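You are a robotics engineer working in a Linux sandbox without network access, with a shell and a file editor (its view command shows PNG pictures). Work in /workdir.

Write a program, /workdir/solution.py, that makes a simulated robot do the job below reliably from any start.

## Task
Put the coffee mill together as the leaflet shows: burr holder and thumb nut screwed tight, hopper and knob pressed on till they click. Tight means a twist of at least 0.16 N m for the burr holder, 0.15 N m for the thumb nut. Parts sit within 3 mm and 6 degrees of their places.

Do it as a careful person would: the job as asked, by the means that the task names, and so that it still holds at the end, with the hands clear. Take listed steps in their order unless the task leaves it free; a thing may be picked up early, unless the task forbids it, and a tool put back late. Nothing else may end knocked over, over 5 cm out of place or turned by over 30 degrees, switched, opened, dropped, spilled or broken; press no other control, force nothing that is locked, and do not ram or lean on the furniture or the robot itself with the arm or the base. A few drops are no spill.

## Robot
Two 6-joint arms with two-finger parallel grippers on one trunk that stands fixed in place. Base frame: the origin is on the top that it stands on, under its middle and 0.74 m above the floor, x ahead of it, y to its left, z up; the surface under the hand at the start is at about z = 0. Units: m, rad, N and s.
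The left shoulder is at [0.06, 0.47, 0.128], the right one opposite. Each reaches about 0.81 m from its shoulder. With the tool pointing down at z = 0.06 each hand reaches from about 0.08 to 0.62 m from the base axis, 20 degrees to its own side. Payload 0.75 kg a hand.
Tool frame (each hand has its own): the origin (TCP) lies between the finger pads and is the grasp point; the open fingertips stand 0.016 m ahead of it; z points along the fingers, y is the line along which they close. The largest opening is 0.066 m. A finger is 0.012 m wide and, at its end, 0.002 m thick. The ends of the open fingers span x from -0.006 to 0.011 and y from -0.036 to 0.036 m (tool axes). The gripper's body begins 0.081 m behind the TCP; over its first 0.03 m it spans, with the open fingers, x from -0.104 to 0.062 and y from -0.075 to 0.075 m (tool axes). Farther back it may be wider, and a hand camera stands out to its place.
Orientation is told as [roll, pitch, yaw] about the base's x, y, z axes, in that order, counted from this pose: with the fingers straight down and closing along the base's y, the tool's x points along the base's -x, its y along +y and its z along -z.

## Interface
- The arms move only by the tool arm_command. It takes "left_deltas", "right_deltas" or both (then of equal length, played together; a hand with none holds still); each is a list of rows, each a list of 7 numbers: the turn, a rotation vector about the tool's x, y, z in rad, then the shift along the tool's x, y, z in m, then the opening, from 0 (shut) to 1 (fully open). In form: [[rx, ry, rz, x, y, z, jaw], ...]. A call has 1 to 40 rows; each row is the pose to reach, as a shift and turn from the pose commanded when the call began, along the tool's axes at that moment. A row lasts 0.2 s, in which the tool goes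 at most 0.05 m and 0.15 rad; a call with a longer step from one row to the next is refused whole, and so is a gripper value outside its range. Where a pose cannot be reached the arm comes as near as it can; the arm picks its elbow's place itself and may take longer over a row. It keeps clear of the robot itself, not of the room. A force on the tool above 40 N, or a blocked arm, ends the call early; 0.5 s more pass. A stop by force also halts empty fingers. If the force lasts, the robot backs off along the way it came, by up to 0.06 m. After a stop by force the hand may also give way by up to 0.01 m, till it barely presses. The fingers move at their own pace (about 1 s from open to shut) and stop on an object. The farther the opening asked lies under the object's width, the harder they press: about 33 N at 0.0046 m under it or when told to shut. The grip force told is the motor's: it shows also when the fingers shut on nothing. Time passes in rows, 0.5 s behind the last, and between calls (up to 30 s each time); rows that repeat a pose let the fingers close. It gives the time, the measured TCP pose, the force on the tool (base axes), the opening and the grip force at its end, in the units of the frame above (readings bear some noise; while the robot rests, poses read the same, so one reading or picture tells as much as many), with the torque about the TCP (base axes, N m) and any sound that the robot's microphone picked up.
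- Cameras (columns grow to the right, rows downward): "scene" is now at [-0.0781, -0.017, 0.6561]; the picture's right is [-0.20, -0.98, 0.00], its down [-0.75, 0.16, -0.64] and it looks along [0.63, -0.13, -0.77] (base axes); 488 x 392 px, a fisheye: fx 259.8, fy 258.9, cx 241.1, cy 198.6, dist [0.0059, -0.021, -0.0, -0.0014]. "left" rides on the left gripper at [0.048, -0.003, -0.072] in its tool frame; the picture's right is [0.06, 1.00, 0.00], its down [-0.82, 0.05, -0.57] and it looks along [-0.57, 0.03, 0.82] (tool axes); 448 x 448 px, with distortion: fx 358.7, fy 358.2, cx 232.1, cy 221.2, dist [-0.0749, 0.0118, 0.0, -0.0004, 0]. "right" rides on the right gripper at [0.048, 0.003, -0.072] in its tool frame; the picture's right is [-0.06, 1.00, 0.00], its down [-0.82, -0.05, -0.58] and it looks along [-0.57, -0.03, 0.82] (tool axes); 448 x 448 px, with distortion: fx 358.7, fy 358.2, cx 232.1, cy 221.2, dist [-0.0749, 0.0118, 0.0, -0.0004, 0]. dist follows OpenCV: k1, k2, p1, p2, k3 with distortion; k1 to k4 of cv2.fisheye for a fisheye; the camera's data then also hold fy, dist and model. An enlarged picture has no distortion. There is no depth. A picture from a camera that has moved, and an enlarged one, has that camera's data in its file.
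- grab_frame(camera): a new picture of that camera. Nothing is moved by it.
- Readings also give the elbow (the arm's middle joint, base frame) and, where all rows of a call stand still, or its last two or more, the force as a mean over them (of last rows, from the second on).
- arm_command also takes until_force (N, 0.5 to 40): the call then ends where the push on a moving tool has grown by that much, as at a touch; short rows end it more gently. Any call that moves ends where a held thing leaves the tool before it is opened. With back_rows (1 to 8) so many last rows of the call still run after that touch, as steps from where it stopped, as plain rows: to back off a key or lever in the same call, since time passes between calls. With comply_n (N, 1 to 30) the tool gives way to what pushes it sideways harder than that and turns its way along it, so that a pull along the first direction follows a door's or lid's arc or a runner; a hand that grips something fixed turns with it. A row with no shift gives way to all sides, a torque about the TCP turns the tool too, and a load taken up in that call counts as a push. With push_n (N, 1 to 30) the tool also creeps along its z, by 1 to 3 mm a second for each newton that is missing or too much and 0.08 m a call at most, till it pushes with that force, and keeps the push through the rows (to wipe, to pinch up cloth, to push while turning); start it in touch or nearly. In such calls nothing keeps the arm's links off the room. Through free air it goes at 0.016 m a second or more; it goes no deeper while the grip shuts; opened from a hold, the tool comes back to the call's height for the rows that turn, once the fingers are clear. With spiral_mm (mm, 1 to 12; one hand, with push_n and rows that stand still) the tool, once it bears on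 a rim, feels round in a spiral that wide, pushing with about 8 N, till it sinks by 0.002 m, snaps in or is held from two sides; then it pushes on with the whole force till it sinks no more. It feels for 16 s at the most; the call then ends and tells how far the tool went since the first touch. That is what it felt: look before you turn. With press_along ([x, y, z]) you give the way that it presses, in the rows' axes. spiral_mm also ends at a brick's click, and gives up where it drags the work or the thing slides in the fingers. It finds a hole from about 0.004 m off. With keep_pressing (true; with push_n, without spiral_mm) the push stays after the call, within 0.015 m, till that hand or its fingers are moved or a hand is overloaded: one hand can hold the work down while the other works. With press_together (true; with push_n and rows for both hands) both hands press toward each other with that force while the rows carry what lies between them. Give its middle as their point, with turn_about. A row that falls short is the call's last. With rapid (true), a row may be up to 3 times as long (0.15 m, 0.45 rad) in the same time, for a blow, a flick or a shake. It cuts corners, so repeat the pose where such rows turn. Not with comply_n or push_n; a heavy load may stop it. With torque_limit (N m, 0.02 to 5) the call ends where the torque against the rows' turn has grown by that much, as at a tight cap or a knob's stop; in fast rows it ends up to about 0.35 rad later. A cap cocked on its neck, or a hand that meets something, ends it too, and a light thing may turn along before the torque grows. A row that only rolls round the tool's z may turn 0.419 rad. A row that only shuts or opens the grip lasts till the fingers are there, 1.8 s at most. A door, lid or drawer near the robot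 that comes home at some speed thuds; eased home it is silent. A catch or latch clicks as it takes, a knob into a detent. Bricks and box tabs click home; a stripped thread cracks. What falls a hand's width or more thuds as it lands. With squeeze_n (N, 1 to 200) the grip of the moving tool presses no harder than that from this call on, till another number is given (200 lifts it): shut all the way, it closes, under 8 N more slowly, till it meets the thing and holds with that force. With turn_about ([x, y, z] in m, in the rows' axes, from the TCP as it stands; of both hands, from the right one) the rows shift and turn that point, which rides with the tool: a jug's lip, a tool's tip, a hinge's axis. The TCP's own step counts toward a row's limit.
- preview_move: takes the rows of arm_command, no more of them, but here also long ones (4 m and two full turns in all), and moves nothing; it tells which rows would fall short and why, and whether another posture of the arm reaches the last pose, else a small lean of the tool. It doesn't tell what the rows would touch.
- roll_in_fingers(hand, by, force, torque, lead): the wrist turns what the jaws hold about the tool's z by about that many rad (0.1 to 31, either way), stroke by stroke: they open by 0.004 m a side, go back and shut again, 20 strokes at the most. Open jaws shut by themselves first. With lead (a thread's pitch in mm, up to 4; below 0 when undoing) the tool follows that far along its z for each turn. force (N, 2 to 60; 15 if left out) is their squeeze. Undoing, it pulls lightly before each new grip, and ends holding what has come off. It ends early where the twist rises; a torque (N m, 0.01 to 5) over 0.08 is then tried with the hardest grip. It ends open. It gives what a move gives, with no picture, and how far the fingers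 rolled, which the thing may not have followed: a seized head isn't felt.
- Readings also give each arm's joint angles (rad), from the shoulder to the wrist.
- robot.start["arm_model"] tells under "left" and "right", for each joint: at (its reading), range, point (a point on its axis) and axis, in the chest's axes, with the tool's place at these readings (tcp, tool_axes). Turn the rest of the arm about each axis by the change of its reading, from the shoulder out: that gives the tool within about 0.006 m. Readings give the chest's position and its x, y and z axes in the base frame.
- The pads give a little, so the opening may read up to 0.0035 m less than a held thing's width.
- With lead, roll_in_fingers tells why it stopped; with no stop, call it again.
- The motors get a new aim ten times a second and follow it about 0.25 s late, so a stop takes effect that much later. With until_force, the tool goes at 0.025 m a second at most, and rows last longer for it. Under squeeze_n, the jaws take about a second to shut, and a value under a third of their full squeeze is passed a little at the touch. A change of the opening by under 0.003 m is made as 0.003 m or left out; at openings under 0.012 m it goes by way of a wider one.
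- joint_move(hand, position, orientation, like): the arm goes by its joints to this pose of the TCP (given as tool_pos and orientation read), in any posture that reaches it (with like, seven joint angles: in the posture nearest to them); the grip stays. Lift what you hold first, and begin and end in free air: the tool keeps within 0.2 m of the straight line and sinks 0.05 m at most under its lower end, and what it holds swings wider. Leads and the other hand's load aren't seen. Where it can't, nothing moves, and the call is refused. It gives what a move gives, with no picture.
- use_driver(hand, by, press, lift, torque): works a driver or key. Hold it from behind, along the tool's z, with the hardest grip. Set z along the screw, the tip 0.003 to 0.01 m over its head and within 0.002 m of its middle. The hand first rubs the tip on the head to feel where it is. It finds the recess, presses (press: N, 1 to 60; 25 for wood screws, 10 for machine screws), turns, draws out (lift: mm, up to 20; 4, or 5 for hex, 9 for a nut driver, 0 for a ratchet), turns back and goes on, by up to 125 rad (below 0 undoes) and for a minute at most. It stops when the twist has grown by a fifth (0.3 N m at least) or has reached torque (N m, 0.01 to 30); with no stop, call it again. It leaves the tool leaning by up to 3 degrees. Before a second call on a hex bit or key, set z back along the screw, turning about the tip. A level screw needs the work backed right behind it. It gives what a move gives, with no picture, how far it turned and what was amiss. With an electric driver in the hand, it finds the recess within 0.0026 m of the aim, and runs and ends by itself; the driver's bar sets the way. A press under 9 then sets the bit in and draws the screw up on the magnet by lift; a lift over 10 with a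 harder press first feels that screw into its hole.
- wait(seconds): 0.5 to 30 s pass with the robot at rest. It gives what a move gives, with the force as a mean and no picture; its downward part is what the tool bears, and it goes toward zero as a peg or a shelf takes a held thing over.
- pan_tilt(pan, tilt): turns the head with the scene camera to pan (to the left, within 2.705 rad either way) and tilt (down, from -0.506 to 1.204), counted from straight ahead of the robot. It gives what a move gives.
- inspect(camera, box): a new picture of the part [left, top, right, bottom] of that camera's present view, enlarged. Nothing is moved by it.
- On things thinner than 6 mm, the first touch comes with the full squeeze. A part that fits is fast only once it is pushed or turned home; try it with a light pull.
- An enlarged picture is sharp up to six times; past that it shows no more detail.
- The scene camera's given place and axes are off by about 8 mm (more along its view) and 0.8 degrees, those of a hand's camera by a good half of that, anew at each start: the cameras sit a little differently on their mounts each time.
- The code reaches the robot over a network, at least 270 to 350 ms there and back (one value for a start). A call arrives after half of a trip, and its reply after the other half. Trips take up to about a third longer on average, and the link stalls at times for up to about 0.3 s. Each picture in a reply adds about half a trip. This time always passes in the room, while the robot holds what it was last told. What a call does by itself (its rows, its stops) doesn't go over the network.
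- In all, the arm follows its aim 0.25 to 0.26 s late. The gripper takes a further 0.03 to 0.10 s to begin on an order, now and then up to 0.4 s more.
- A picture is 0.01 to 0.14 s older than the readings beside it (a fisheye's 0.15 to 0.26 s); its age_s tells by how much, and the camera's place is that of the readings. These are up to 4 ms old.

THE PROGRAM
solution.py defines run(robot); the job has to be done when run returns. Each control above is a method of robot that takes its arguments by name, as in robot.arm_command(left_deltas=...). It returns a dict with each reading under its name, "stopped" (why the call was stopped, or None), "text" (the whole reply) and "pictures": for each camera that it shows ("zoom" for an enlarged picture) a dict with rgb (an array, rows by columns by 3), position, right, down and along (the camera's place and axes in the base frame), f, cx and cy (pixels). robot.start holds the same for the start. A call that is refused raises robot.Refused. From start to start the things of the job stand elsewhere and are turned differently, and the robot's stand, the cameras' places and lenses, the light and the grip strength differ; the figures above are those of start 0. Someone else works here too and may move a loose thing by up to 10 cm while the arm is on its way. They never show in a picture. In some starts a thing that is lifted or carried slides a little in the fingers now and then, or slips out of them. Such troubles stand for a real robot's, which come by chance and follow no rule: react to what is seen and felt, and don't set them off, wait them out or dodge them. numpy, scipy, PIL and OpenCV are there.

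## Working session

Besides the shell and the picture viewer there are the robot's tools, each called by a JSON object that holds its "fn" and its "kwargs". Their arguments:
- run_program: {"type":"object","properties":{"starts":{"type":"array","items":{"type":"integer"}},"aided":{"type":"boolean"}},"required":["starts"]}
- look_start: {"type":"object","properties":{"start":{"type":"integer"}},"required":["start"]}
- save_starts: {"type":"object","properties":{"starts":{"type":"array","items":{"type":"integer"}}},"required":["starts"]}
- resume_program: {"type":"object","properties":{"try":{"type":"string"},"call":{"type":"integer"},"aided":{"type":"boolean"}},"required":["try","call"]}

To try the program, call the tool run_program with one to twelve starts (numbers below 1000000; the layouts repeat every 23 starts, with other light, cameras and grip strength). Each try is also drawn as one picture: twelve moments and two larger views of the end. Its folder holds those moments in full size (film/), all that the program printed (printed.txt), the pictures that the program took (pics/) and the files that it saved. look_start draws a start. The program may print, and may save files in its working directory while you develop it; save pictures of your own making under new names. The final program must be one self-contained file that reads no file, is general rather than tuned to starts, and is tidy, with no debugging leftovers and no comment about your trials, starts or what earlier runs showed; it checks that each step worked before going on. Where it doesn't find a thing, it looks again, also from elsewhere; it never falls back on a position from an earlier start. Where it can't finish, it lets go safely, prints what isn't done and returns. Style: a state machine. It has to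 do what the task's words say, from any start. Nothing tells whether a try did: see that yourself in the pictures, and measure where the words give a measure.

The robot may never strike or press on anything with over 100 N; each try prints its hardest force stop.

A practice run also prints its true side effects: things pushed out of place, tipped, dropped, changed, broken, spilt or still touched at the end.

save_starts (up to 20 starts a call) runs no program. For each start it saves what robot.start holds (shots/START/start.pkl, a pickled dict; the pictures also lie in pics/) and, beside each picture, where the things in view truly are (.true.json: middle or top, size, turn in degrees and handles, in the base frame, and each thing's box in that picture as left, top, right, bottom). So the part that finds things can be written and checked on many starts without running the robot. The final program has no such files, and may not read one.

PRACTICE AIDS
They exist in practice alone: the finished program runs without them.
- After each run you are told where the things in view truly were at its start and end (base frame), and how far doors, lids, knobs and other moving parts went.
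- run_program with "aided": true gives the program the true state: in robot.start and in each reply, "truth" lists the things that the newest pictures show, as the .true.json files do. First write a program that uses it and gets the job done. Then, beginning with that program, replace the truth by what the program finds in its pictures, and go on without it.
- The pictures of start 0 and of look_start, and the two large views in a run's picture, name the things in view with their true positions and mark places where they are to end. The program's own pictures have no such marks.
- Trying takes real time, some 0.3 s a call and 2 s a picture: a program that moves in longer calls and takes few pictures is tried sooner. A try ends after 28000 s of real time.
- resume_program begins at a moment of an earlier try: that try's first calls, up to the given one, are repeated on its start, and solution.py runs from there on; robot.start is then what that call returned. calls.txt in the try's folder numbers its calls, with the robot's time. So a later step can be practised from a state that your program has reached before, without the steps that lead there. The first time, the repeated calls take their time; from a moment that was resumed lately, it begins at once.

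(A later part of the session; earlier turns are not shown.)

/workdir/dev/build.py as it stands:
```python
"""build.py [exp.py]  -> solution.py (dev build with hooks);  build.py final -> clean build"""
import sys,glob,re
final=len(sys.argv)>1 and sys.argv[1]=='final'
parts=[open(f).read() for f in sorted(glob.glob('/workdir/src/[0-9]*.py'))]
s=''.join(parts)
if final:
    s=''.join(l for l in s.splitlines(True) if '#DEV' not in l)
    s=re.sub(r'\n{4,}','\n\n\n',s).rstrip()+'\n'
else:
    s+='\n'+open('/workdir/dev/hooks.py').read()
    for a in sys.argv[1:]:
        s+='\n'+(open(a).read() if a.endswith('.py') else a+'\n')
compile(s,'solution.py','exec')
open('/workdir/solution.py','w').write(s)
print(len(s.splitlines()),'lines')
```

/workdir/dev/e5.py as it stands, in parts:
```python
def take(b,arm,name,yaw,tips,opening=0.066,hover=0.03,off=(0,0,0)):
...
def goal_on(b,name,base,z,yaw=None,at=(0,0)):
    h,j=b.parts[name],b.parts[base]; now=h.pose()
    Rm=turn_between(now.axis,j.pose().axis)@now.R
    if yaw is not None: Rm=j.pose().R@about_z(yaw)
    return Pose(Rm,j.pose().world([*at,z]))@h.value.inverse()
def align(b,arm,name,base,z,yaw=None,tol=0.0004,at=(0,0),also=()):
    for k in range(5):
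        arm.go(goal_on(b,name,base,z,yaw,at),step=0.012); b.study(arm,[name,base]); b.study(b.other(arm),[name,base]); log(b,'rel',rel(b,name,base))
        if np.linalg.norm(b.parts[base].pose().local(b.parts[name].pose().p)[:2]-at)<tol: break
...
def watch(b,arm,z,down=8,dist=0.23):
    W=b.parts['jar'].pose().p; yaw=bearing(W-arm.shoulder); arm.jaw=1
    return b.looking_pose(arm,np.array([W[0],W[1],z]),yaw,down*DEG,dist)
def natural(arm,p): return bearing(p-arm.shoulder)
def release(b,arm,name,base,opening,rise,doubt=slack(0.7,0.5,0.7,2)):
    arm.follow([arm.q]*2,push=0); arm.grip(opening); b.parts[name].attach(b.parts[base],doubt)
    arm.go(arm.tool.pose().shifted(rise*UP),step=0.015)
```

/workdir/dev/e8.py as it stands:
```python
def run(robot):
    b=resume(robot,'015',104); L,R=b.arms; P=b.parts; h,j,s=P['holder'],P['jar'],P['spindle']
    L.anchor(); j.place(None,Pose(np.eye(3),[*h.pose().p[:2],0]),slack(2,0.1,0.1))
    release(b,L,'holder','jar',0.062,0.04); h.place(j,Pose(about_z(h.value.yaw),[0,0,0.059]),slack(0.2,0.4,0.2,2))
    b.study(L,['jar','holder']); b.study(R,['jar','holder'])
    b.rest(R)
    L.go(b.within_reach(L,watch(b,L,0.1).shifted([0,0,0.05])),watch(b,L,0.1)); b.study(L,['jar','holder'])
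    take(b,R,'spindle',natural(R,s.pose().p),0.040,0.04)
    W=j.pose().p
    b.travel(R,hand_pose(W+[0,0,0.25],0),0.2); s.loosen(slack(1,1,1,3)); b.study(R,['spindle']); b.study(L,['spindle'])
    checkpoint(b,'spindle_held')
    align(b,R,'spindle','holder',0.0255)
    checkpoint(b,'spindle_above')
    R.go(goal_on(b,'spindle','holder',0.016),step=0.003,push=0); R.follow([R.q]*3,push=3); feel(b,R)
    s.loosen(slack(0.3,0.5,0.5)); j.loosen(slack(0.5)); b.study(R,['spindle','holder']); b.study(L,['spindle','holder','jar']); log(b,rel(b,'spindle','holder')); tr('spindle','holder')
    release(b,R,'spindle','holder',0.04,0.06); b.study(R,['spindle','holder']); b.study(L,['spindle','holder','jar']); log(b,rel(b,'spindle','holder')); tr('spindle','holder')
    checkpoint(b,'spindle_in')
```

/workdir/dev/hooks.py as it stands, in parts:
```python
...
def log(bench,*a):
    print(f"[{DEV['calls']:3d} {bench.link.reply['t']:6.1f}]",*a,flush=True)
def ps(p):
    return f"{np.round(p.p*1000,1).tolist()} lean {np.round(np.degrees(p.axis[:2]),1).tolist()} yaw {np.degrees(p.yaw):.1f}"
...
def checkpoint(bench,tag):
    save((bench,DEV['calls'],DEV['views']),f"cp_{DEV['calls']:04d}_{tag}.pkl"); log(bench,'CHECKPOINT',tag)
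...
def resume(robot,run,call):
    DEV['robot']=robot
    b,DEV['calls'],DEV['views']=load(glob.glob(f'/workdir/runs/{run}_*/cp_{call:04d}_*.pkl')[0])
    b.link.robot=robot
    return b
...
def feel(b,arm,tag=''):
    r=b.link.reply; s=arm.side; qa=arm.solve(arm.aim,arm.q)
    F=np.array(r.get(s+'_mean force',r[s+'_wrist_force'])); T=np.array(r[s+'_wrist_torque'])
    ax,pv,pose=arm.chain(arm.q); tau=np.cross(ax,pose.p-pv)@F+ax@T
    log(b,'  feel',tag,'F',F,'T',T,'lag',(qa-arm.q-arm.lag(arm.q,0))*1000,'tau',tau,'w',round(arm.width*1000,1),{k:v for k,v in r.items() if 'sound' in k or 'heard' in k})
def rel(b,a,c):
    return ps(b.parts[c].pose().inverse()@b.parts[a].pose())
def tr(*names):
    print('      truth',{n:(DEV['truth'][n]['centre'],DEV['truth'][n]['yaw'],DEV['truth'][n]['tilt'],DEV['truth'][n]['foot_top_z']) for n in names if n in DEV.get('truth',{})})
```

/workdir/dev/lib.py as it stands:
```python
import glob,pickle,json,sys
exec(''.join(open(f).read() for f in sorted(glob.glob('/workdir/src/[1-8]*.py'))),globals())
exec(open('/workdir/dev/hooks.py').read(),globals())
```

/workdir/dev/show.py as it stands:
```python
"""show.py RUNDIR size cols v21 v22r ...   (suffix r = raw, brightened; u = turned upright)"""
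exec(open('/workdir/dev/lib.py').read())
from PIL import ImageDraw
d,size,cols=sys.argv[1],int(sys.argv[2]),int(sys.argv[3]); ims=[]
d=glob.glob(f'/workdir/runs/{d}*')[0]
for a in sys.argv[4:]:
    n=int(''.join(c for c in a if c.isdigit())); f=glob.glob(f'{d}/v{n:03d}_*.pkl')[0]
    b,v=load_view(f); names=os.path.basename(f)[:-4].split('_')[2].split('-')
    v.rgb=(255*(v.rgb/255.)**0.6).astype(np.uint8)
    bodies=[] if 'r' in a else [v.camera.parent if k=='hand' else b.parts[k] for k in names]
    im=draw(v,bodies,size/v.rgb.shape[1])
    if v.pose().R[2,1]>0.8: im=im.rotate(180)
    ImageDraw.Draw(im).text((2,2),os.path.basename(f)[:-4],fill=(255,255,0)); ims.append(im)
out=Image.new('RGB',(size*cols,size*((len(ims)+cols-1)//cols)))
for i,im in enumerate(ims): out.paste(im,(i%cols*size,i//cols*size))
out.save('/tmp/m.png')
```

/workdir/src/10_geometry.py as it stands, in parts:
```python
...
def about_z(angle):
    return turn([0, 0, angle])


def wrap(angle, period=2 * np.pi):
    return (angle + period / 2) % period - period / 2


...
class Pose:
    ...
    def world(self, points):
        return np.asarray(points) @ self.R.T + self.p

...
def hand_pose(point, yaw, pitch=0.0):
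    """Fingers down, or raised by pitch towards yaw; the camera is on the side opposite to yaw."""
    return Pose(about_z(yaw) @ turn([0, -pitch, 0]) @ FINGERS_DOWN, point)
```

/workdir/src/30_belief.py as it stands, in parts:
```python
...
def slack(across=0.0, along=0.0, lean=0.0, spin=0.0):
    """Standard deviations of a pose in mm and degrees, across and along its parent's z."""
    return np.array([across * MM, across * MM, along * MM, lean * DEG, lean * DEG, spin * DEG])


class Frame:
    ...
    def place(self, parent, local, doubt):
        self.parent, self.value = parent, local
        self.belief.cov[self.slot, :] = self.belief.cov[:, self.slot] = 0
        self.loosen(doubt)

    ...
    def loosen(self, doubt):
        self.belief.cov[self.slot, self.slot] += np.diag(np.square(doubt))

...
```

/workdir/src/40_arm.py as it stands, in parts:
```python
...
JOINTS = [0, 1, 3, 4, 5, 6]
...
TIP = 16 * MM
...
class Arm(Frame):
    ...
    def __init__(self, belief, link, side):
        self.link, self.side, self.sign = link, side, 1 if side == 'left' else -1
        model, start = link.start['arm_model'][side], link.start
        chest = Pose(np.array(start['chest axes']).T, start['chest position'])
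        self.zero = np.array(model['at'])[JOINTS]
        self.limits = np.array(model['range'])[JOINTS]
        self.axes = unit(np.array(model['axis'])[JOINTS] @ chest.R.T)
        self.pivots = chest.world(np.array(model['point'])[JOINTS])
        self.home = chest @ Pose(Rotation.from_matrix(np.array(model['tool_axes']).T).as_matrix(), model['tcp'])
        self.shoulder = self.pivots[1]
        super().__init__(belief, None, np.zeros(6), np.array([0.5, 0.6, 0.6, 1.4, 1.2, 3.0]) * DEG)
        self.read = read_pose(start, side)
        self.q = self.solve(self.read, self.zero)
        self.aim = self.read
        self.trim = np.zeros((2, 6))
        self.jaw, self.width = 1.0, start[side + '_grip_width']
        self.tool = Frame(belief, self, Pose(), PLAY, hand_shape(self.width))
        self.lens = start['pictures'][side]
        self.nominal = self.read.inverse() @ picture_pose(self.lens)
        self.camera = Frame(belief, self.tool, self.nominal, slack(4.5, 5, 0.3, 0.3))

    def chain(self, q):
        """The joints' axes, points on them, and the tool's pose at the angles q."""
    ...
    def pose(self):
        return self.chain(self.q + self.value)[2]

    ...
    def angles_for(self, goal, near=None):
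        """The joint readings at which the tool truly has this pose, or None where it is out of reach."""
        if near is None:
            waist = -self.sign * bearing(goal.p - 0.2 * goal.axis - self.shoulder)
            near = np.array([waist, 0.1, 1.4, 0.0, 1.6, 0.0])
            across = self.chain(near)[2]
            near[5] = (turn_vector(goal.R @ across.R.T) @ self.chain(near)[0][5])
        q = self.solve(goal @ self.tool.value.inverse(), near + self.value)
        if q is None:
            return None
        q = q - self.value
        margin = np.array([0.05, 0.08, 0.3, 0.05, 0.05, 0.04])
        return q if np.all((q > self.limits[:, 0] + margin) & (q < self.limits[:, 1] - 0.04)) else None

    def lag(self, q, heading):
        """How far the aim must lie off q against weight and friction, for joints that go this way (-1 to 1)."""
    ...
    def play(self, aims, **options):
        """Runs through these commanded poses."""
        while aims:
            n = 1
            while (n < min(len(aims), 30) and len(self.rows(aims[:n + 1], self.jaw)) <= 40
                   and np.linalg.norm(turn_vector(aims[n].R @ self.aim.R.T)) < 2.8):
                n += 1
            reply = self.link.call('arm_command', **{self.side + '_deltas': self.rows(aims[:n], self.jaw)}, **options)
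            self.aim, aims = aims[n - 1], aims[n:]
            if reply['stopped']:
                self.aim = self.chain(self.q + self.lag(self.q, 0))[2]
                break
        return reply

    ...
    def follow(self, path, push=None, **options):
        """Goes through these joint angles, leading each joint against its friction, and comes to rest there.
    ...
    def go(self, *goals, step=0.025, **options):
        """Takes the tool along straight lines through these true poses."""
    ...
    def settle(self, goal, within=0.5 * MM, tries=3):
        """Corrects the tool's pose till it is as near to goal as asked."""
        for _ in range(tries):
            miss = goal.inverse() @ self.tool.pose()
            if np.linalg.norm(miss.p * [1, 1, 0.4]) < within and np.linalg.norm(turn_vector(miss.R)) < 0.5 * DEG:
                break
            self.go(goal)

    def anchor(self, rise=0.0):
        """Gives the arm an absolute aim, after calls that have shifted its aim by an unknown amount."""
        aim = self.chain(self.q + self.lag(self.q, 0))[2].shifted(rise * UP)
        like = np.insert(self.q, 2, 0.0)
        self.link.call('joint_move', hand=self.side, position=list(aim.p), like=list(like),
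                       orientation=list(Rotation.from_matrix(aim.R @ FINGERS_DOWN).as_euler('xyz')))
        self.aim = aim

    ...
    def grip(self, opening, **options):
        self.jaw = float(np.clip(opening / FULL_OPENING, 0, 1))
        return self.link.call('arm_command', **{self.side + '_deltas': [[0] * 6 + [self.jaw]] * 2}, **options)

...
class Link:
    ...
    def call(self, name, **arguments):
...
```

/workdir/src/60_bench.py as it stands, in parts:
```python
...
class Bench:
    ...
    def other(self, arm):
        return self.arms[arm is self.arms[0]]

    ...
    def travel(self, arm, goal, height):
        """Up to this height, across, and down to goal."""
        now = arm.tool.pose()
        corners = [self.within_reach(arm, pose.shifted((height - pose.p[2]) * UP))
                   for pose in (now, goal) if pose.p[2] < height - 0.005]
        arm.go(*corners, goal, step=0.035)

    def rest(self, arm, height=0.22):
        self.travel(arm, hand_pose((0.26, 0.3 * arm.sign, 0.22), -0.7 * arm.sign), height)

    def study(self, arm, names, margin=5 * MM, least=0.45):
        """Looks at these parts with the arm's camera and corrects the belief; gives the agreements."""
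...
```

```bash
cd /workdir && python3 - <<'E'
s=open('src/40_arm.py').read()
s=s.replace('''        margin = np.array([0.05, 0.08, 0.3, 0.05, 0.05, 0.04])
        return q if np.all((q > self.limits[:, 0] + margin) & (q < self.limits[:, 1] - 0.04)) else None
''','''        return q if np.all((q > self.limits[:, 0]) & (q < self.limits[:, 1])) else None
''')
s=s.replace('''        self.limits = np.array(model['range'])[JOINTS]
''','''        self.limits = np.array(model['range'])[JOINTS] + [0.06, -0.06]
        self.limits[[2, 4], 0] = 0.33, 0.25     # clear of the stretched elbow and the straight wrist
''')
s=s.replace('''            if reply['stopped']:
                self.aim = self.chain(self.q + self.lag(self.q, 0))[2]
                break
''','''            if reply['stopped'] or 'out of reach' in reply['text']:
                self.anchor()
                break
''')
open('src/40_arm.py','w').write(s)
s=open('dev/e5.py').read().replace('down=8','down=20'); open('dev/e5.py','w').write(s)
s=open('dev/e8.py').read().replace("    b.rest(R)\n","    b.link.call('joint_move',hand='right',position=[0.15,-0.2,0.2],orientation=[0,0,1.3],like=[1.3,0,0,1.6,0,1.5,0]); R.anchor(); b.rest(R)\n").replace("W+[0,0,0.25],0","W+[0,0,0.27],0")
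open('dev/e8.py','w').write(s)
E
python3 dev/build.py dev/e5.py dev/e8.py
```

```text
945 lines
```

{"fn": "resume_program", "kwargs": {"try": "015_start2", "call": 104, "aided": true}}

```text
start 2: the program ran to its end; ended at 302 s after 37 calls; force stops 0; side effects: none; picture: runs/017_start2/film.png
truly, at the start (base frame, m): coffee mill jar middle [0.295, -0.132, 0.036], turned 67.0 degrees; mill spindle middle [0.403, -0.272, 0.045], turned 73.0 degrees; ring burr middle [0.372, 0.181, 0.015], turned 142.0 degrees; mill crank middle [0.305, -0.294, 0.017], turned -103.0 degrees; burr holder middle [0.323, 0.071, 0.019], turned 112.0 degrees; mill hopper middle [0.373, -0.357, 0.029], turned 73.0 degrees; thumb nut middle [0.407, 0.102, 0.013], turned 112.0 degrees; crank knob middle [0.286, 0.153, 0.021], turned 112.0 degrees; dish tray middle [0.346, 0.125, 0.006], turned -68.0 degrees; dish tray middle [0.345, -0.306, 0.006], turned -107.0 degrees; leaflet middle [0.592, -0.2, 0.133], turned -86.0 degrees
truly, at the end (base frame, m): coffee mill jar middle [0.162, 0.006, 0.036], turned 65.0 degrees; mill spindle middle [0.163, 0.006, 0.118], turned 43.0 degrees; ring burr middle [0.372, 0.181, 0.015], turned 142.0 degrees; mill crank middle [0.305, -0.294, 0.017], turned -103.0 degrees; burr holder middle [0.162, 0.006, 0.074], turned 38.0 degrees; mill hopper middle [0.373, -0.357, 0.029], turned 73.0 degrees; thumb nut middle [0.407, 0.102, 0.013], turned 112.0 degrees; crank knob middle [0.286, 0.153, 0.021], turned 112.0 degrees; dish tray middle [0.346, 0.125, 0.006], turned -68.0 degrees; dish tray middle [0.345, -0.306, 0.006], turned -107.0 degrees
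0.0] yaw 37.4
[118  260.6] v046_r_spindle [0.77] [398.6, -274.9, 4.4] lean [-0.0, -0.0] yaw 72.6
[120  263.1] v047_r_spindle [0.83] [398.2, -275.3, 4.4] lean [-0.0, -0.0] yaw 72.6
[121  266.6]   miss  right [ 0.23 -0.36  0.89] [-0.04  0.04  0.02] F [1.4, 0.4, -0.1]
[122  268.2] width 0.0095
[123  268.2] v048_r_spindle [0.82] [0.3, 0.5, 56.7] lean [-0.1, -0.5] yaw 137.8
[125  276.4] v049_r_spindle [0.81] [0.2, 0.3, 56.8] lean [-0.2, -0.3] yaw 138.1
[126  276.4] v050_l_spindle [0.74] [0.2, 0.4, 57.0] lean [-0.3, -0.3] yaw 138.1
[126  276.4] CHECKPOINT spindle_held
[128  282.7] v051_r_spindle-holder [0.76, 0.77] [0.2, 0.4, 57.0] lean [-0.3, -0.3] yaw 138.0 | [0.5, -0.4, 58.5] lean [0.0, 0.0] yaw 37.5
[129  282.7] v052_l_spindle-holder [0.44, 0.51] [0.2, 0.4, 57.0] lean [-0.3, -0.3] yaw 138.0 | [0.5, -0.4, 58.5] lean [0.0, 0.0] yaw 37.5
[129  282.7] rel [-1.9, -1.9, 26.0] lean [0.5, 0.6] yaw 4.4
[131  286.0] v053_r_spindle-holder [0.75, 0.79] [0.2, 0.3, 57.0] lean [-0.3, -0.3] yaw 138.0 | [0.5, -0.4, 58.5] lean [0.0, 0.0] yaw 37.5
[132  286.0] v054_l_spindle-holder [0.45, 0.55] [0.1, 0.3, 57.4] lean [-0.4, -0.3] yaw 138.0 | [0.5, -0.4, 58.5] lean [0.0, 0.0] yaw 37.5
[132  286.0] rel [0.1, -0.4, 23.2] lean [0.2, 0.1] yaw 4.3
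[132  286.0] CHECKPOINT spindle_above
[134  291.6]   feel  F [0.88 3.89 6.71] T [-0.09  0.08  0.04] lag [ 0.08 13.81  3.54  0.09  1.29  0.08] tau [-0.   -3.15 -2.85  0.03 -0.72 -0.04] w 9.5 {}
[135  291.6] v055_r_spindle-holder [0.76, 0.8] [0.4, -0.2, 57.5] lean [-0.7, 0.3] yaw 137.9 | [0.5, -0.4, 58.5] lean [0.0, 0.0] yaw 37.5
[136  291.6] v056_l_spindle-holder-jar [0.66, 0.59, 0.64] [0.4, -0.2, 57.7] lean [-0.8, 0.3] yaw 137.9 | [0.5, -0.4, 58.5] lean [0.1, 0.0] yaw 37.5 | [161.6, 5.3, 0.0] lean [-0.1, 0.1] yaw 0.0
[136  291.6] [0.4, 0.3, 19.0] lean [0.4, 0.1] yaw 4.3
      truth {'spindle': ([0.163, 0.007, 0.118], 43.0, 0, [0.076, 0.159]), 'holder': ([0.162, 0.006, 0.074], 38.0, 0, [0.059, 0.088])}
[140  299.9] v057_r_spindle-holder [0.8, 0.8] [0.1, 0.3, 20.3] lean [-0.3, -0.2] yaw 4.4 | [0.5, -0.4, 58.5] lean [0.1, 0.1] yaw 37.5
[141  299.9] v058_l_spindle-holder-jar [0.65, 0.59, 0.7] [0.2, 0.3, 19.5] lean [-0.2, -0.3] yaw 4.4 | [0.5, -0.4, 58.5] lean [0.1, 0.1] yaw 37.5 | [161.8, 5.5, 0.0] lean [-0.1, 0.1] yaw 0.0
[141  299.9] [0.2, 0.3, 19.5] lean [-0.2, -0.3] yaw 4.4
      truth {'spindle': ([0.163, 0.006, 0.118], 43.0, 0, [0.076, 0.159]), 'holder': ([0.162, 0.006, 0.074], 38.0, 0, [0.059, 0.088])}
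[141  299.9] CHECKPOINT spindle_in
```

```bash
cd /workdir && dev/p 017 zzz 170 | head -18; python3 dev/show.py 017 400 3 47 48 50r 50 51 52
```

```text
[109 238.6] v043_l_jar-holder [0.63, 0.74] [159.5, 5.3, -0.0] lean [0.0, -0.0] yaw -0.0 | [0.6, -0.4, 58.7] lean [0.4, 0.1] yaw 37.5
[110 238.6] v044_r_jar-holder [0.75, 0.73] [160.6, 5.0, 0.0] lean [-0.1, 0.0] yaw -0.0 | [0.5, -0.3, 58.4] lean [0.1, 0.1] yaw 37.5
[116 256.5] v045_l_jar-holder [0.79, 0.57] [161.0, 4.5, 0.0] lean [-0.1, 0.1] yaw 0.0 | [0.5, -0.4, 58.5] lean [0.0, 0.0] yaw 37.4
[118 260.6] v046_r_spindle [0.77] [398.6, -274.9, 4.4] lean [-0.0, -0.0] yaw 72.6
[120 263.1] v047_r_spindle [0.83] [398.2, -275.3, 4.4] lean [-0.0, -0.0] yaw 72.6
[121 266.6] miss right [ 0.23 -0.36 0.89] [-0.04 0.04 0.02] F [1.4, 0.4, -0.1]
[122 268.2] width 0.0095
[123 268.2] v048_r_spindle [0.82] [0.3, 0.5, 56.7] lean [-0.1, -0.5] yaw 137.8
[125 276.4] v049_r_spindle [0.81] [0.2, 0.3, 56.8] lean [-0.2, -0.3] yaw 138.1
[126 276.4] v050_l_spindle [0.74] [0.2, 0.4, 57.0] lean [-0.3, -0.3] yaw 138.1
[126 276.4] CHECKPOINT spindle_held
[128 282.7] v051_r_spindle-holder [0.76, 0.77] [0.2, 0.4, 57.0] lean [-0.3, -0.3] yaw 138.0 | [0.5, -0.4, 58.5] lean [0.0, 0.0] yaw 37.5
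[129 282.7] v052_l_spindle-holder [0.44, 0.51] [0.2, 0.4, 57.0] lean [-0.3, -0.3] yaw 138.0 | [0.5, -0.4, 58.5] lean [0.0, 0.0] yaw 37.5
[129 282.7] rel [-1.9, -1.9, 26.0] lean [0.5, 0.6] yaw 4.4
[131 286.0] v053_r_spindle-holder [0.75, 0.79] [0.2, 0.3, 57.0] lean [-0.3, -0.3] yaw 138.0 | [0.5, -0.4, 58.5] lean [0.0, 0.0] yaw 37.5
[132 286.0] v054_l_spindle-holder [0.45, 0.55] [0.1, 0.3, 57.4] lean [-0.4, -0.3] yaw 138.0 | [0.5, -0.4, 58.5] lean [0.0, 0.0] yaw 37.5
[132 286.0] rel [0.1, -0.4, 23.2] lean [0.2, 0.1] yaw 4.3
[132 286.0] CHECKPOINT spindle_above
```

View /tmp/m.png

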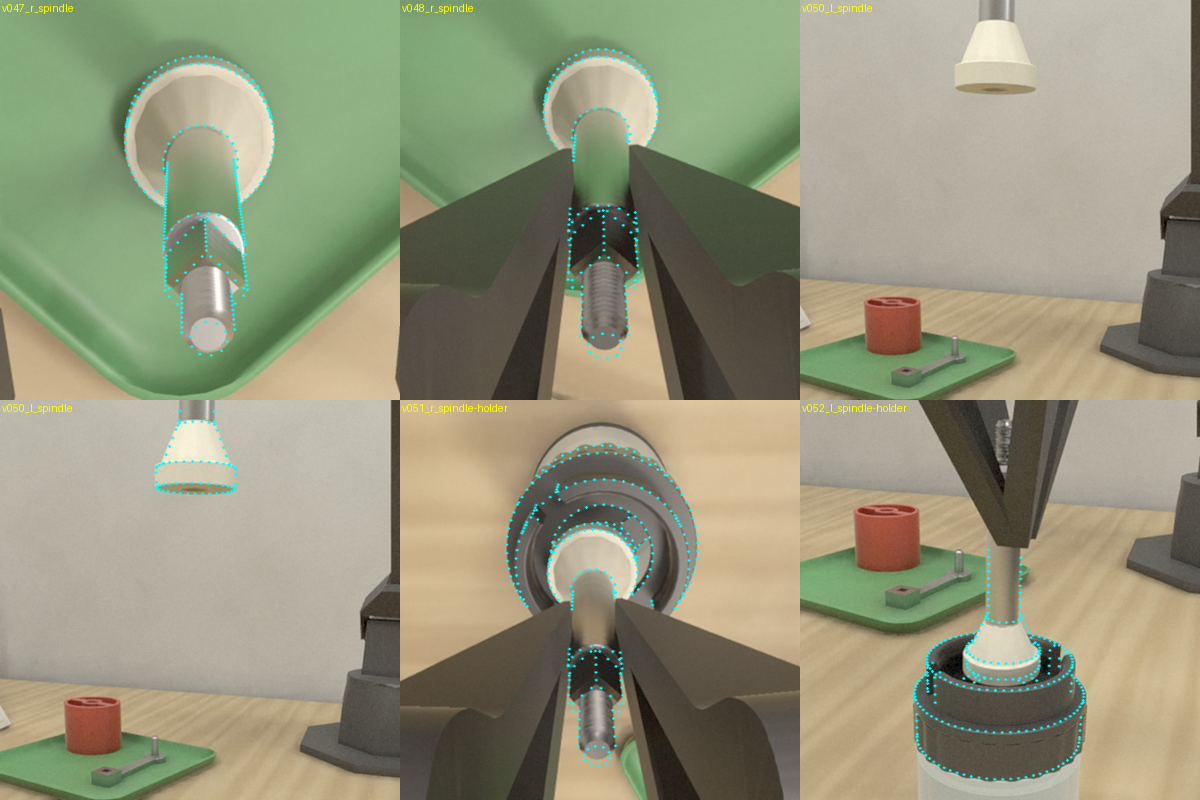

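```bash
cd /workdir && cat >> dev/e5.py <<'E'
def to_watch(b,arm,z):
    g=watch(b,arm,z); b.travel(arm,g,0.22)
def look2(b,arm,names,names2=None):
    b.study(arm,names); b.study(b.other(arm),names2 or names); log(b,'rel',rel(b,names[0],names[1])); tr(*names)
E
cat > dev/e9.py <<'E'
def run(robot):
    b=resume(robot,'017',141); L,R=b.arms; P=b.parts; h,j,s,g,hp=P['holder'],P['jar'],P['spindle'],P['ring'],P['hopper']
    s.place(h,Pose(about_z(s.value.yaw),[0,0,0.017]),slack(0.6,0.2,0.3,2))
    b.rest(L); to_watch(b,R,0.125); b.study(R,['spindle','holder','jar'])
    yaw=natural(L,g.pose().p); yaw+=wrap(g.pose().yaw-yaw,np.pi)
    take(b,L,'ring',yaw,0.0135,0.056)
    W=j.pose().p; yaw=wrap(h.pose().yaw,np.pi); ry=wrap(g.value.yaw,np.pi)
    b.travel(L,hand_pose(W+[0,0,0.25],yaw),0.2); g.loosen(slack(1,1,1,3)); b.study(L,['ring','holder']); b.study(R,['ring'])
    checkpoint(b,'ring_held')
    y=np.round((g.pose().yaw-h.pose().yaw)/np.pi)*np.pi
    L.go(goal_on(b,'ring','holder',0.103,y)); look2(b,L,['ring','holder','spindle'],['ring','spindle'])
    align(b,L,'ring','holder',0.032,y)
    L.go(goal_on(b,'ring','holder',0.016,y),step=0.003,push=0); L.follow([L.q]*3,push=3); feel(b,L)
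    g.loosen(slack(0.3,0.5,0.5,1)); j.loosen(slack(0.5)); look2(b,L,['ring','holder'],['ring','holder','jar'])
    release(b,L,'ring','holder',0.056,0.085); look2(b,L,['ring','holder','spindle'],['ring','holder','spindle','jar'])
    checkpoint(b,'ring_in')
    b.rest(R); to_watch(b,L,0.125); b.study(L,['ring','spindle','holder','jar'])
    take(b,R,'hopper',natural(R,hp.pose().p),0.03)
    b.travel(R,hand_pose(W+[0,0,0.27],0),0.22); hp.loosen(slack(1,1,1,3)); b.study(R,['hopper']); b.study(L,['hopper'])
    checkpoint(b,'hopper_held')
    R.go(goal_on(b,'hopper','holder',0.103)); look2(b,R,['hopper','holder','spindle'],['hopper','spindle'])
    align(b,R,'hopper','holder',0.06)
    align(b,R,'hopper','holder',0.032)
    checkpoint(b,'hopper_above')
    R.go(goal_on(b,'hopper','holder',0.018),step=0.003,push=0)
    for f in (3,6,9,12,15):
        R.follow([R.q]*3,push=f); feel(b,R,f); print(b.link.reply['text'].split('head pan')[1][22:])
        hp.loosen(slack(0.3,0.5,0.5,1)); j.loosen(slack(0.5)); look2(b,R,['hopper','holder'],['hopper','holder','jar'])
    checkpoint(b,'hopper_pressed')
E
python3 dev/build.py dev/e5.py dev/e9.py
```

```text
961 lines
```

{"fn": "resume_program", "kwargs": {"try": "017_start2", "call": 141, "aided": true}}

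```text
start 2: the program ran to its end; ended at 467 s after 101 calls; force stops 0; side effects: mill hopper is still touched; picture: runs/018_start2/film.png
truly, at the start (base frame, m): coffee mill jar middle [0.295, -0.132, 0.036], turned 67.0 degrees; mill spindle middle [0.403, -0.272, 0.045], turned 73.0 degrees; ring burr middle [0.372, 0.181, 0.015], turned 142.0 degrees; mill crank middle [0.305, -0.294, 0.017], turned -103.0 degrees; burr holder middle [0.323, 0.071, 0.019], turned 112.0 degrees; mill hopper middle [0.373, -0.357, 0.029], turned 73.0 degrees; thumb nut middle [0.407, 0.102, 0.013], turned 112.0 degrees; crank knob middle [0.286, 0.153, 0.021], turned 112.0 degrees; dish tray middle [0.346, 0.125, 0.006], turned -68.0 degrees; dish tray middle [0.345, -0.306, 0.006], turned -107.0 degrees; leaflet middle [0.592, -0.2, 0.133], turned -86.0 degrees
truly, at the end (base frame, m): coffee mill jar middle [0.162, 0.006, 0.036], turned 65.0 degrees; mill spindle middle [0.162, 0.006, 0.118], turned 43.0 degrees; ring burr middle [0.161, 0.006, 0.087], turned -142.0 degrees; mill crank middle [0.305, -0.294, 0.017], turned -103.0 degrees; burr holder middle [0.162, 0.006, 0.074], turned 38.0 degrees; mill hopper middle [0.161, 0.006, 0.102], turned 53.0 degrees; thumb nut middle [0.407, 0.102, 0.013], turned 112.0 degrees; crank knob middle [0.286, 0.153, 0.021], turned 112.0 degrees; dish tray middle [0.346, 0.125, 0.006], turned -68.0 degrees; dish tray middle [0.345, -0.306, 0.006], turned -107.0 degrees
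 -0.4, 58.5] lean [0.1, 0.1] yaw 37.4
[233  452.8] v108_l_hopper-holder-jar [0.87, 0.72, 0.37] [0.3, 0.1, 45.2] lean [0.0, 0.0] yaw 128.4 | [0.5, -0.4, 58.5] lean [0.1, 0.1] yaw 37.4 | [161.4, 5.2, 0.0] lean [-0.1, 0.1] yaw 0.0
[233  452.8] rel [-0.4, -0.2, 17.9] lean [0.2, 0.3] yaw 14.4
      truth {'hopper': ([0.161, 0.006, 0.103], 53.0, 1, [0.077, 0.128]), 'holder': ([0.162, 0.006, 0.074], 38.0, 0, [0.059, 0.088])}
[234  456.8]   feel 9 F [ 0.54  0.71 10.08] T [0.14 0.03 0.  ] lag [-1.4  24.59 10.91  1.91  1.76 -1.68] tau [-0.19 -5.08 -3.35 -0.02 -0.32  0.  ] w 57.8 {}

[235  456.8] v109_r_hopper-holder [0.87, 0.65] [0.3, 0.1, 45.2] lean [0.0, -0.0] yaw 128.4 | [0.5, -0.4, 58.5] lean [0.1, 0.1] yaw 37.4
[236  456.8] v110_l_hopper-holder-jar [0.86, 0.75, 0.4] [0.3, 0.1, 45.2] lean [0.0, 0.0] yaw 130.1 | [0.5, -0.4, 58.5] lean [0.1, 0.1] yaw 37.4 | [161.4, 5.6, 0.0] lean [-0.1, 0.1] yaw 0.0
[236  456.8] rel [-0.3, -0.1, 17.8] lean [0.1, 0.4] yaw 12.6
      truth {'hopper': ([0.161, 0.006, 0.103], 53.0, 1, [0.077, 0.128]), 'holder': ([0.162, 0.006, 0.074], 38.0, 0, [0.059, 0.088])}
[237  460.8]   feel 12 F [-0.22 -2.63 10.29] T [ 0.26 -0.07 -0.01] lag [ 0.   32.67 12.23  0.03  1.08  0.  ] tau [-0.16 -5.31 -2.71 -0.08  0.23  0.01] w 57.8 {}

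[238  460.8] v111_r_hopper-holder [0.87, 0.6] [0.3, 0.1, 45.2] lean [-0.0, -0.0] yaw 130.1 | [0.5, -0.4, 58.5] lean [0.1, 0.1] yaw 37.4
[239  460.8] v112_l_hopper-holder-jar [0.85, 0.74, 0.39] [0.4, 0.1, 45.2] lean [-0.0, 0.0] yaw 129.8 | [0.5, -0.4, 58.5] lean [0.1, 0.1] yaw 37.4 | [161.4, 5.5, 0.0] lean [-0.1, 0.1] yaw 0.0
[239  460.8] rel [-0.4, -0.1, 17.8] lean [0.2, 0.3] yaw 12.9
      truth {'hopper': ([0.161, 0.006, 0.102], 53.0, 1, [0.077, 0.128]), 'holder': ([0.162, 0.006, 0.074], 38.0, 0, [0.059, 0.088])}
[240  464.8]   feel 15 F [ 0.61 -0.96 14.5 ] T [0.16 0.   0.05] lag [-0.24 38.92 15.21  0.04  1.05 -0.24] tau [-0.34 -7.27 -4.3  -0.13 -0.03 -0.05] w 57.8 {}

[241  464.8] v113_r_hopper-holder [0.87, 0.57] [0.3, 0.1, 45.2] lean [-0.0, 0.0] yaw 129.8 | [0.5, -0.4, 58.5] lean [0.1, 0.1] yaw 37.3
[242  464.8] v114_l_hopper-holder-jar [0.8, 0.71, 0.33] [0.4, 0.1, 45.2] lean [-0.0, 0.0] yaw 131.0 | [0.5, -0.4, 58.5] lean [0.1, 0.1] yaw 37.3 | [161.4, 5.6, 0.0] lean [-0.1, 0.1] yaw 0.0
[242  464.8] rel [-0.4, -0.0, 17.7] lean [0.2, 0.3] yaw 11.7
      truth {'hopper': ([0.161, 0.006, 0.102], 53.0, 1, [0.077, 0.128]), 'holder': ([0.162, 0.006, 0.074], 38.0, 0, [0.059, 0.088])}
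[242  464.8] CHECKPOINT hopper_pressed
```

```bash
cd /workdir && dev/p 018 '^$' 110 | sed 's/\] \[[-0-9].*//' | head -75
```

```text
[144 312.4] v059_r_spindle-holder-jar [0.77, 0.76, 0.41
[146 316.8] v060_l_ring [0.8
[148 319.6] v061_l_ring [0.78
[149 322.3] miss left [-0.29 0.46 -0.53
[150 323.9] width 0.0384
[151 323.9] v062_l_ring [0.72
[154 333.6] v063_l_ring-holder [0.7, 0.84
[155 333.6] v064_r_ring [0.52
[155 333.6] CHECKPOINT ring_held
[157 337.8] v065_l_ring-holder-spindle [0.68, 0.85, 0.76
[158 337.8] v066_r_ring-spindle [0.72, 0.77
[158 337.8] rel [-0.2, -1.4, 102.5] lean [-0.0, 0.2] yaw -179.9
 truth {'ring': ([0.163, 0.006, 0.174], -142.0, 1, [0.163, 0.185]), 'holder': ([0.162, 0.006, 0.074], 38.0, 0,
[160 342.7] v067_l_ring-holder [0.66, 0.82
[161 342.7] v068_r_ring-holder [0.72, 0.66
[161 342.7] rel [-0.4, 1.0, 33.2] lean [0.1, -0.3] yaw 180.0
[163 346.1] v069_l_ring-holder [0.67, 0.79
[164 346.1] v070_r_ring-holder [0.67, 0.65
[164 346.1] rel [0.4, 0.5, 30.2] lean [-0.1, 0.0] yaw -180.0
[166 349.4] v071_l_ring-holder [0.66, 0.8
[167 349.4] v072_r_ring-holder [0.7, 0.68
[167 349.4] rel [-0.1, -0.4, 32.4] lean [-0.0, 0.2] yaw -179.9
[169 352.7] v073_l_ring-holder [0.68, 0.8
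[170 352.7] v074_r_ring-holder [0.7, 0.65
[170 352.7] rel [0.1, 0.1, 32.8] lean [-0.1, 0.0] yaw -179.9
[172 359.7] feel F [ 0.47 -1.82 2.82] T [ 0.11 -0.09 -0.02] lag [ 0.09 13.28 3.76 0.29 0.31 0.09] tau [-0.01 -
[173 359.7] v075_l_ring-holder [0.73, 0.8
[174 359.7] v076_r_ring-holder-jar [0.91, 0.79, 0.34
[174 359.7] rel [-1.1, 0.5, 17.4] lean [0.3, -0.0] yaw 179.7
 truth {'ring': ([0.161, 0.006, 0.087], -142.0, 1, [0.076, 0.099]), 'holder': ([0.162, 0.006, 0.074], 38.0, 0,
[178 368.1] v077_l_ring-holder-spindle [0.88, 0.87, 0.61
[179 368.1] v078_r_ring-holder-spindle-jar [0.92, 0.74, 0.78, 0.44
[179 368.1] rel [-0.8, 0.7, 17.5] lean [-0.3, -0.5] yaw 179.7
 truth {'ring': ([0.161, 0.006, 0.087], -142.0, 0, [0.076, 0.098]), 'holder': ([0.162, 0.006, 0.074], 38.0, 0,
[179 368.1] CHECKPOINT ring_in
[183 382.9] v079_l_ring-spindle-holder-jar [0.54, 0.64, 0.71, 0.33
[185 387.2] v080_r_hopper [0.96
[187 390.1] v081_r_hopper [0.9
[190 396.4] miss right [ 0.32 -0.07 -1. 
[191 398.4] width 0.0578
[192 398.4] v082_r_hopper [0.85
[195 407.5] v083_r_hopper [0.86
[196 407.5] v084_l_hopper [1.0
[196 407.5] CHECKPOINT hopper_held
[198 411.7] v085_r_hopper-holder-spindle [0.88, 0.81, 0.43
[199 411.7] v086_l_hopper-spindle [0.77, 0.8
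[199 411.7] rel [0.3, -2.1, 102.8] lean [-0.1, 0.2] yaw 14.1
 truth {'hopper': ([0.163, 0.004, 0.187], 53.0, 0, [0.162, 0.213]), 'holder': ([0.162, 0.006, 0.074], 38.0, 0,
[201 416.2] v087_r_hopper-holder [0.89, 0.62
[202 416.2] v088_l_hopper-holder [0.68, 0.79
[202 416.2] rel [0.2, 0.6, 61.9] lean [-0.5, -0.4] yaw 14.2
[204 419.5] v089_r_hopper-holder [0.91, 0.69
[205 419.5] v090_l_hopper-holder [0.69, 0.79
[205 419.5] rel [-1.6, -0.7, 60.0] lean [0.1, 0.0] yaw 14.4
[207 422.8] v091_r_hopper-holder [0.91, 0.65
[208 422.8] v092_l_hopper-holder [0.69, 0.78
[208 422.8] rel [-0.9, -0.3, 60.2] lean [0.1, -0.1] yaw 14.5
[210 426.1] v093_r_hopper-holder [0.89, 0.64
[211 426.1] v094_l_hopper-holder [0.66, 0.81
[211 426.1] rel [-0.2, -0.3, 58.4] lean [0.2, 0.3] yaw 14.6
[213 429.6] v095_r_hopper-holder [0.89, 0.58
[214 429.6] v096_l_hopper-holder [0.68, 0.77
[214 429.6] rel [0.6, 1.2, 32.5] lean [-0.2, -0.1] yaw 14.4
[216 433.0] v097_r_hopper-holder [0.9, 0.63
[217 433.0] v098_l_hopper-holder [0.7, 0.76
[217 433.0] rel [-0.4, 0.1, 31.5] lean [0.1, -0.1] yaw 14.4
[219 436.1] v099_r_hopper-holder [0.89, 0.6
[220 436.1] v100_l_hopper-holder [0.72, 0.76
[220 436.1] rel [-0.6, -0.1, 32.0] lean [0.1, -0.0] yaw 14.4
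[222 439.2] v101_r_hopper-holder [0.9, 0.57
[223 439.2] v102_l_hopper-holder [0.65, 0.81
[223 439.2] rel [1.3, 0.9, 33.7] lean [-0.3, -0.1] yaw 14.4
[225 442.4] v103_r_hopper-holder [0.9, 0.59
[226 442.4] v104_l_hopper-holder [0.7, 0.76
[226 442.4] rel [0.8, 0.4, 32.5] lean [-0.3, -0.1] yaw 14.4
```

```bash
cd /workdir && python3 dev/show.py 018 400 3 64r 73 78 84r 104 114; grep -i -c -E 'click|sound|heard' runs/018_start2/replies.txt
```

```text
0
```

View /tmp/m.png

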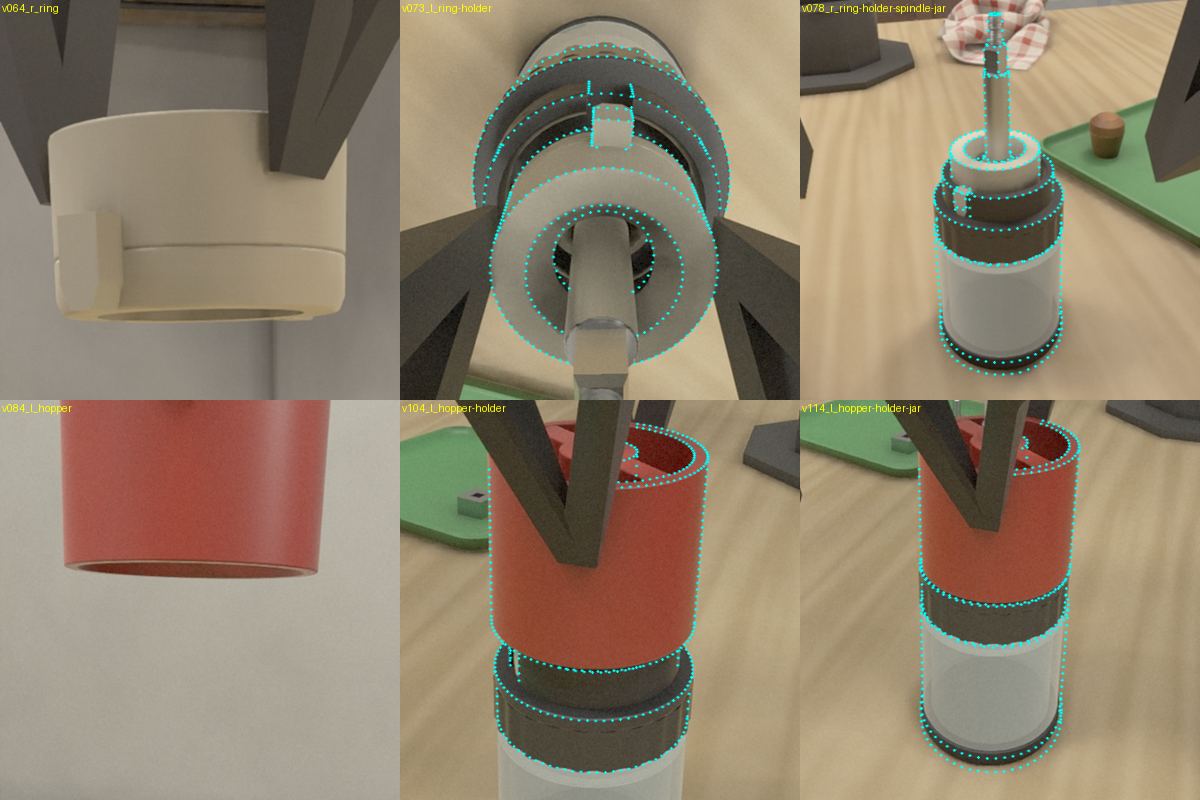

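```bash
cd /workdir && cat > dev/e10.py <<'E'
def run(robot):
    b=resume(robot,'018',242); L,R=b.arms; P=b.parts; h,j,s,g,hp,c=P['holder'],P['jar'],P['spindle'],P['ring'],P['hopper'],P['crank']
    release(b,R,'hopper','holder',0.066,0.026); R.grip(0.052); b.study(R,['hopper'])
    yaw=R.tool.pose().yaw+np.pi
    def top(z): return hand_pose(hp.pose().world([0,0,0.05+z+TIP]),yaw)
    R.settle(top(0.002)); R.go(top(-0.0005),push=0,step=0.002)
    for f in (5,15,18,21,24,27,30,33):
        R.follow([R.q]*3,push=f); feel(b,R,f); t=b.link.reply['text'].split('head pan')[1][22:]; print(t, ps(R.tool.pose()))
        if 'click' in t: print(b.link.reply.keys()); break
    R.follow([R.q]*3,push=0); R.go(top(0.045)); hp.loosen(slack(0.3,0.8,0.3)); look2(b,R,['hopper','spindle'],['hopper','holder','spindle'])
    checkpoint(b,'hopper_on')
    cy=c.pose().yaw
    take(b,R,'crank',cy,0.003,0.04)
    W=j.pose().p; want=natural(R,W)+np.pi; want+=wrap(s.pose().yaw-want,np.pi/2); print('want',np.degrees(want))
    b.travel(R,hand_pose(W+[0,0,0.25],want),0.2); c.loosen(slack(1,1,1,3)); b.study(R,['crank','spindle']); b.study(L,['crank'])
    checkpoint(b,'crank_held')
    y=np.round((c.pose().yaw-s.pose().yaw)/(np.pi/2))*np.pi/2
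    L.go(watch(b,L,0.15)); b.study(L,['spindle','hopper'])
    align(b,R,'crank','spindle',0.085,y)
    R.go(goal_on(b,'crank','spindle',0.072,y),step=0.003,push=0); look2(b,R,['crank','spindle'])
    R.go(goal_on(b,'crank','spindle',0.055,y),step=0.003,push=0); R.follow([R.q]*3,push=2); feel(b,R)
    c.loosen(slack(0.3,0.5,0.5,1)); s.loosen(slack(0.5,0,0.3,3)); look2(b,R,['crank','spindle'])
    checkpoint(b,'crank_down')
E
python3 dev/build.py dev/e5.py dev/e10.py
```

```text
955 lines
```

{"fn": "resume_program", "kwargs": {"try": "018_start2", "call": 242, "aided": true}}

```text
start 2: the program ran to its end; ended at 561 s after 51 calls; force stops 0; side effects: mill crank is still touched; picture: runs/019_start2/film.png
truly, at the start (base frame, m): coffee mill jar middle [0.295, -0.132, 0.036], turned 67.0 degrees; mill spindle middle [0.403, -0.272, 0.045], turned 73.0 degrees; ring burr middle [0.372, 0.181, 0.015], turned 142.0 degrees; mill crank middle [0.305, -0.294, 0.017], turned -103.0 degrees; burr holder middle [0.323, 0.071, 0.019], turned 112.0 degrees; mill hopper middle [0.373, -0.357, 0.029], turned 73.0 degrees; thumb nut middle [0.407, 0.102, 0.013], turned 112.0 degrees; crank knob middle [0.286, 0.153, 0.021], turned 112.0 degrees; dish tray middle [0.346, 0.125, 0.006], turned -68.0 degrees; dish tray middle [0.345, -0.306, 0.006], turned -107.0 degrees; leaflet middle [0.592, -0.2, 0.133], turned -86.0 degrees
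truly, at the end (base frame, m): coffee mill jar middle [0.161, 0.005, 0.036], turned 65.0 degrees; mill spindle middle [0.162, 0.005, 0.118], turned 43.0 degrees; ring burr middle [0.16, 0.005, 0.087], turned -143.0 degrees; mill crank middle [0.132, -0.022, 0.148], turned -138.0 degrees; burr holder middle [0.161, 0.005, 0.074], turned 37.0 degrees; mill hopper middle [0.161, 0.005, 0.102], turned 53.0 degrees; thumb nut middle [0.407, 0.102, 0.013], turned 112.0 degrees; crank knob middle [0.286, 0.153, 0.021], turned 112.0 degrees; dish tray middle [0.346, 0.125, 0.006], turned -68.0 degrees; dish tray middle [0.345, -0.306, 0.006], turned -107.0 degrees
.0, 19.5] lean [0.3, 0.2] yaw -179.9 | [0.4, -0.2, 18.1] lean [-0.2, -0.3] yaw 4.2
[275  533.9] v122_l_crank [0.66] [-0.1, -0.0, 19.2] lean [0.2, 0.4] yaw -179.9
[275  533.9] CHECKPOINT crank_held
[277  537.5] v123_l_spindle-hopper [0.71, 0.79] [0.5, -0.2, 18.1] lean [-0.2, -0.3] yaw 4.4 | [-0.1, -0.3, 16.7] lean [-0.2, -0.3] yaw 11.9
[279  541.4] v124_r_crank-spindle [0.82, 0.55] [-0.1, -0.0, 19.2] lean [0.2, 0.4] yaw -179.9 | [0.5, -0.2, 18.1] lean [-0.2, -0.3] yaw 4.4
[280  541.4] v125_l_crank-spindle [0.63, 0.77] [-0.0, -0.0, 19.2] lean [0.1, 0.4] yaw -179.9 | [0.5, -0.2, 18.1] lean [-0.2, -0.3] yaw 4.5
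[280  541.4] rel [-0.9, -0.2, 84.2] lean [0.2, 0.2] yaw 180.0
[282  544.6] v126_r_crank-spindle [0.87, 0.57] [-0.0, -0.0, 19.2] lean [0.1, 0.4] yaw -179.9 | [0.5, -0.2, 18.1] lean [-0.2, -0.3] yaw 4.5
[283  544.6] v127_l_crank-spindle [0.65, 0.74] [-0.0, -0.0, 19.1] lean [0.1, 0.4] yaw -179.8 | [0.5, -0.2, 18.1] lean [-0.2, -0.3] yaw 4.5
[283  544.6] rel [0.1, 0.4, 85.7] lean [-0.0, -0.1] yaw 179.9
[285  547.9] v128_r_crank-spindle [0.91, 0.7] [0.0, -0.0, 19.1] lean [0.1, 0.4] yaw -179.8 | [0.5, -0.2, 18.1] lean [-0.2, -0.3] yaw 4.5
[286  547.9] v129_l_crank-spindle [0.63, 0.8] [0.0, -0.0, 19.1] lean [0.1, 0.4] yaw -179.8 | [0.5, -0.2, 18.1] lean [-0.2, -0.3] yaw 4.6
[286  547.9] rel [0.0, 0.3, 84.3] lean [-0.0, -0.1] yaw -179.8
[288  552.3] v130_r_crank-spindle [0.85, 0.58] [0.0, -0.0, 19.1] lean [0.1, 0.4] yaw -179.8 | [0.5, -0.2, 18.1] lean [-0.2, -0.3] yaw 4.6
[289  552.3] v131_l_crank-spindle [0.66, 0.77] [0.0, -0.0, 19.1] lean [0.1, 0.4] yaw -179.8 | [0.5, -0.2, 18.1] lean [-0.2, -0.3] yaw 4.6
[289  552.3] rel [0.4, 0.5, 73.0] lean [-0.1, -0.1] yaw 179.9
      truth {'crank': ([0.131, -0.021, 0.165], -138.0, 0, [0.151, 0.178]), 'spindle': ([0.162, 0.005, 0.118], 43.0, 0, [0.076, 0.159])}
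[291  559.4]   feel  F [-0.54 -2.21 -1.34] T [ 0.1  -0.05  0.  ] lag [ 0.1   8.54  4.31  0.83 -1.06  0.04] tau [ 0.04  0.49  0.79 -0.01  0.35 -0.  ] w 17.9 {}
[292  559.4] v132_r_crank-spindle [0.86, 0.73] [-0.1, -0.1, 19.3] lean [0.3, 0.6] yaw -179.8 | [0.5, -0.3, 18.1] lean [-0.3, -0.4] yaw 4.3
[293  559.4] v133_l_crank-spindle [0.67, 0.55] [-0.0, -0.1, 19.1] lean [0.2, 0.6] yaw -179.8 | [0.4, -0.4, 18.1] lean [-0.3, -0.5] yaw 4.3
[293  559.4] rel [-0.2, -0.1, 55.8] lean [0.3, -0.1] yaw -179.8
      truth {'crank': ([0.132, -0.022, 0.148], -138.0, 0, [0.134, 0.161]), 'spindle': ([0.162, 0.005, 0.118], 43.0, 0, [0.076, 0.159])}
[293  559.4] CHECKPOINT crank_down
```

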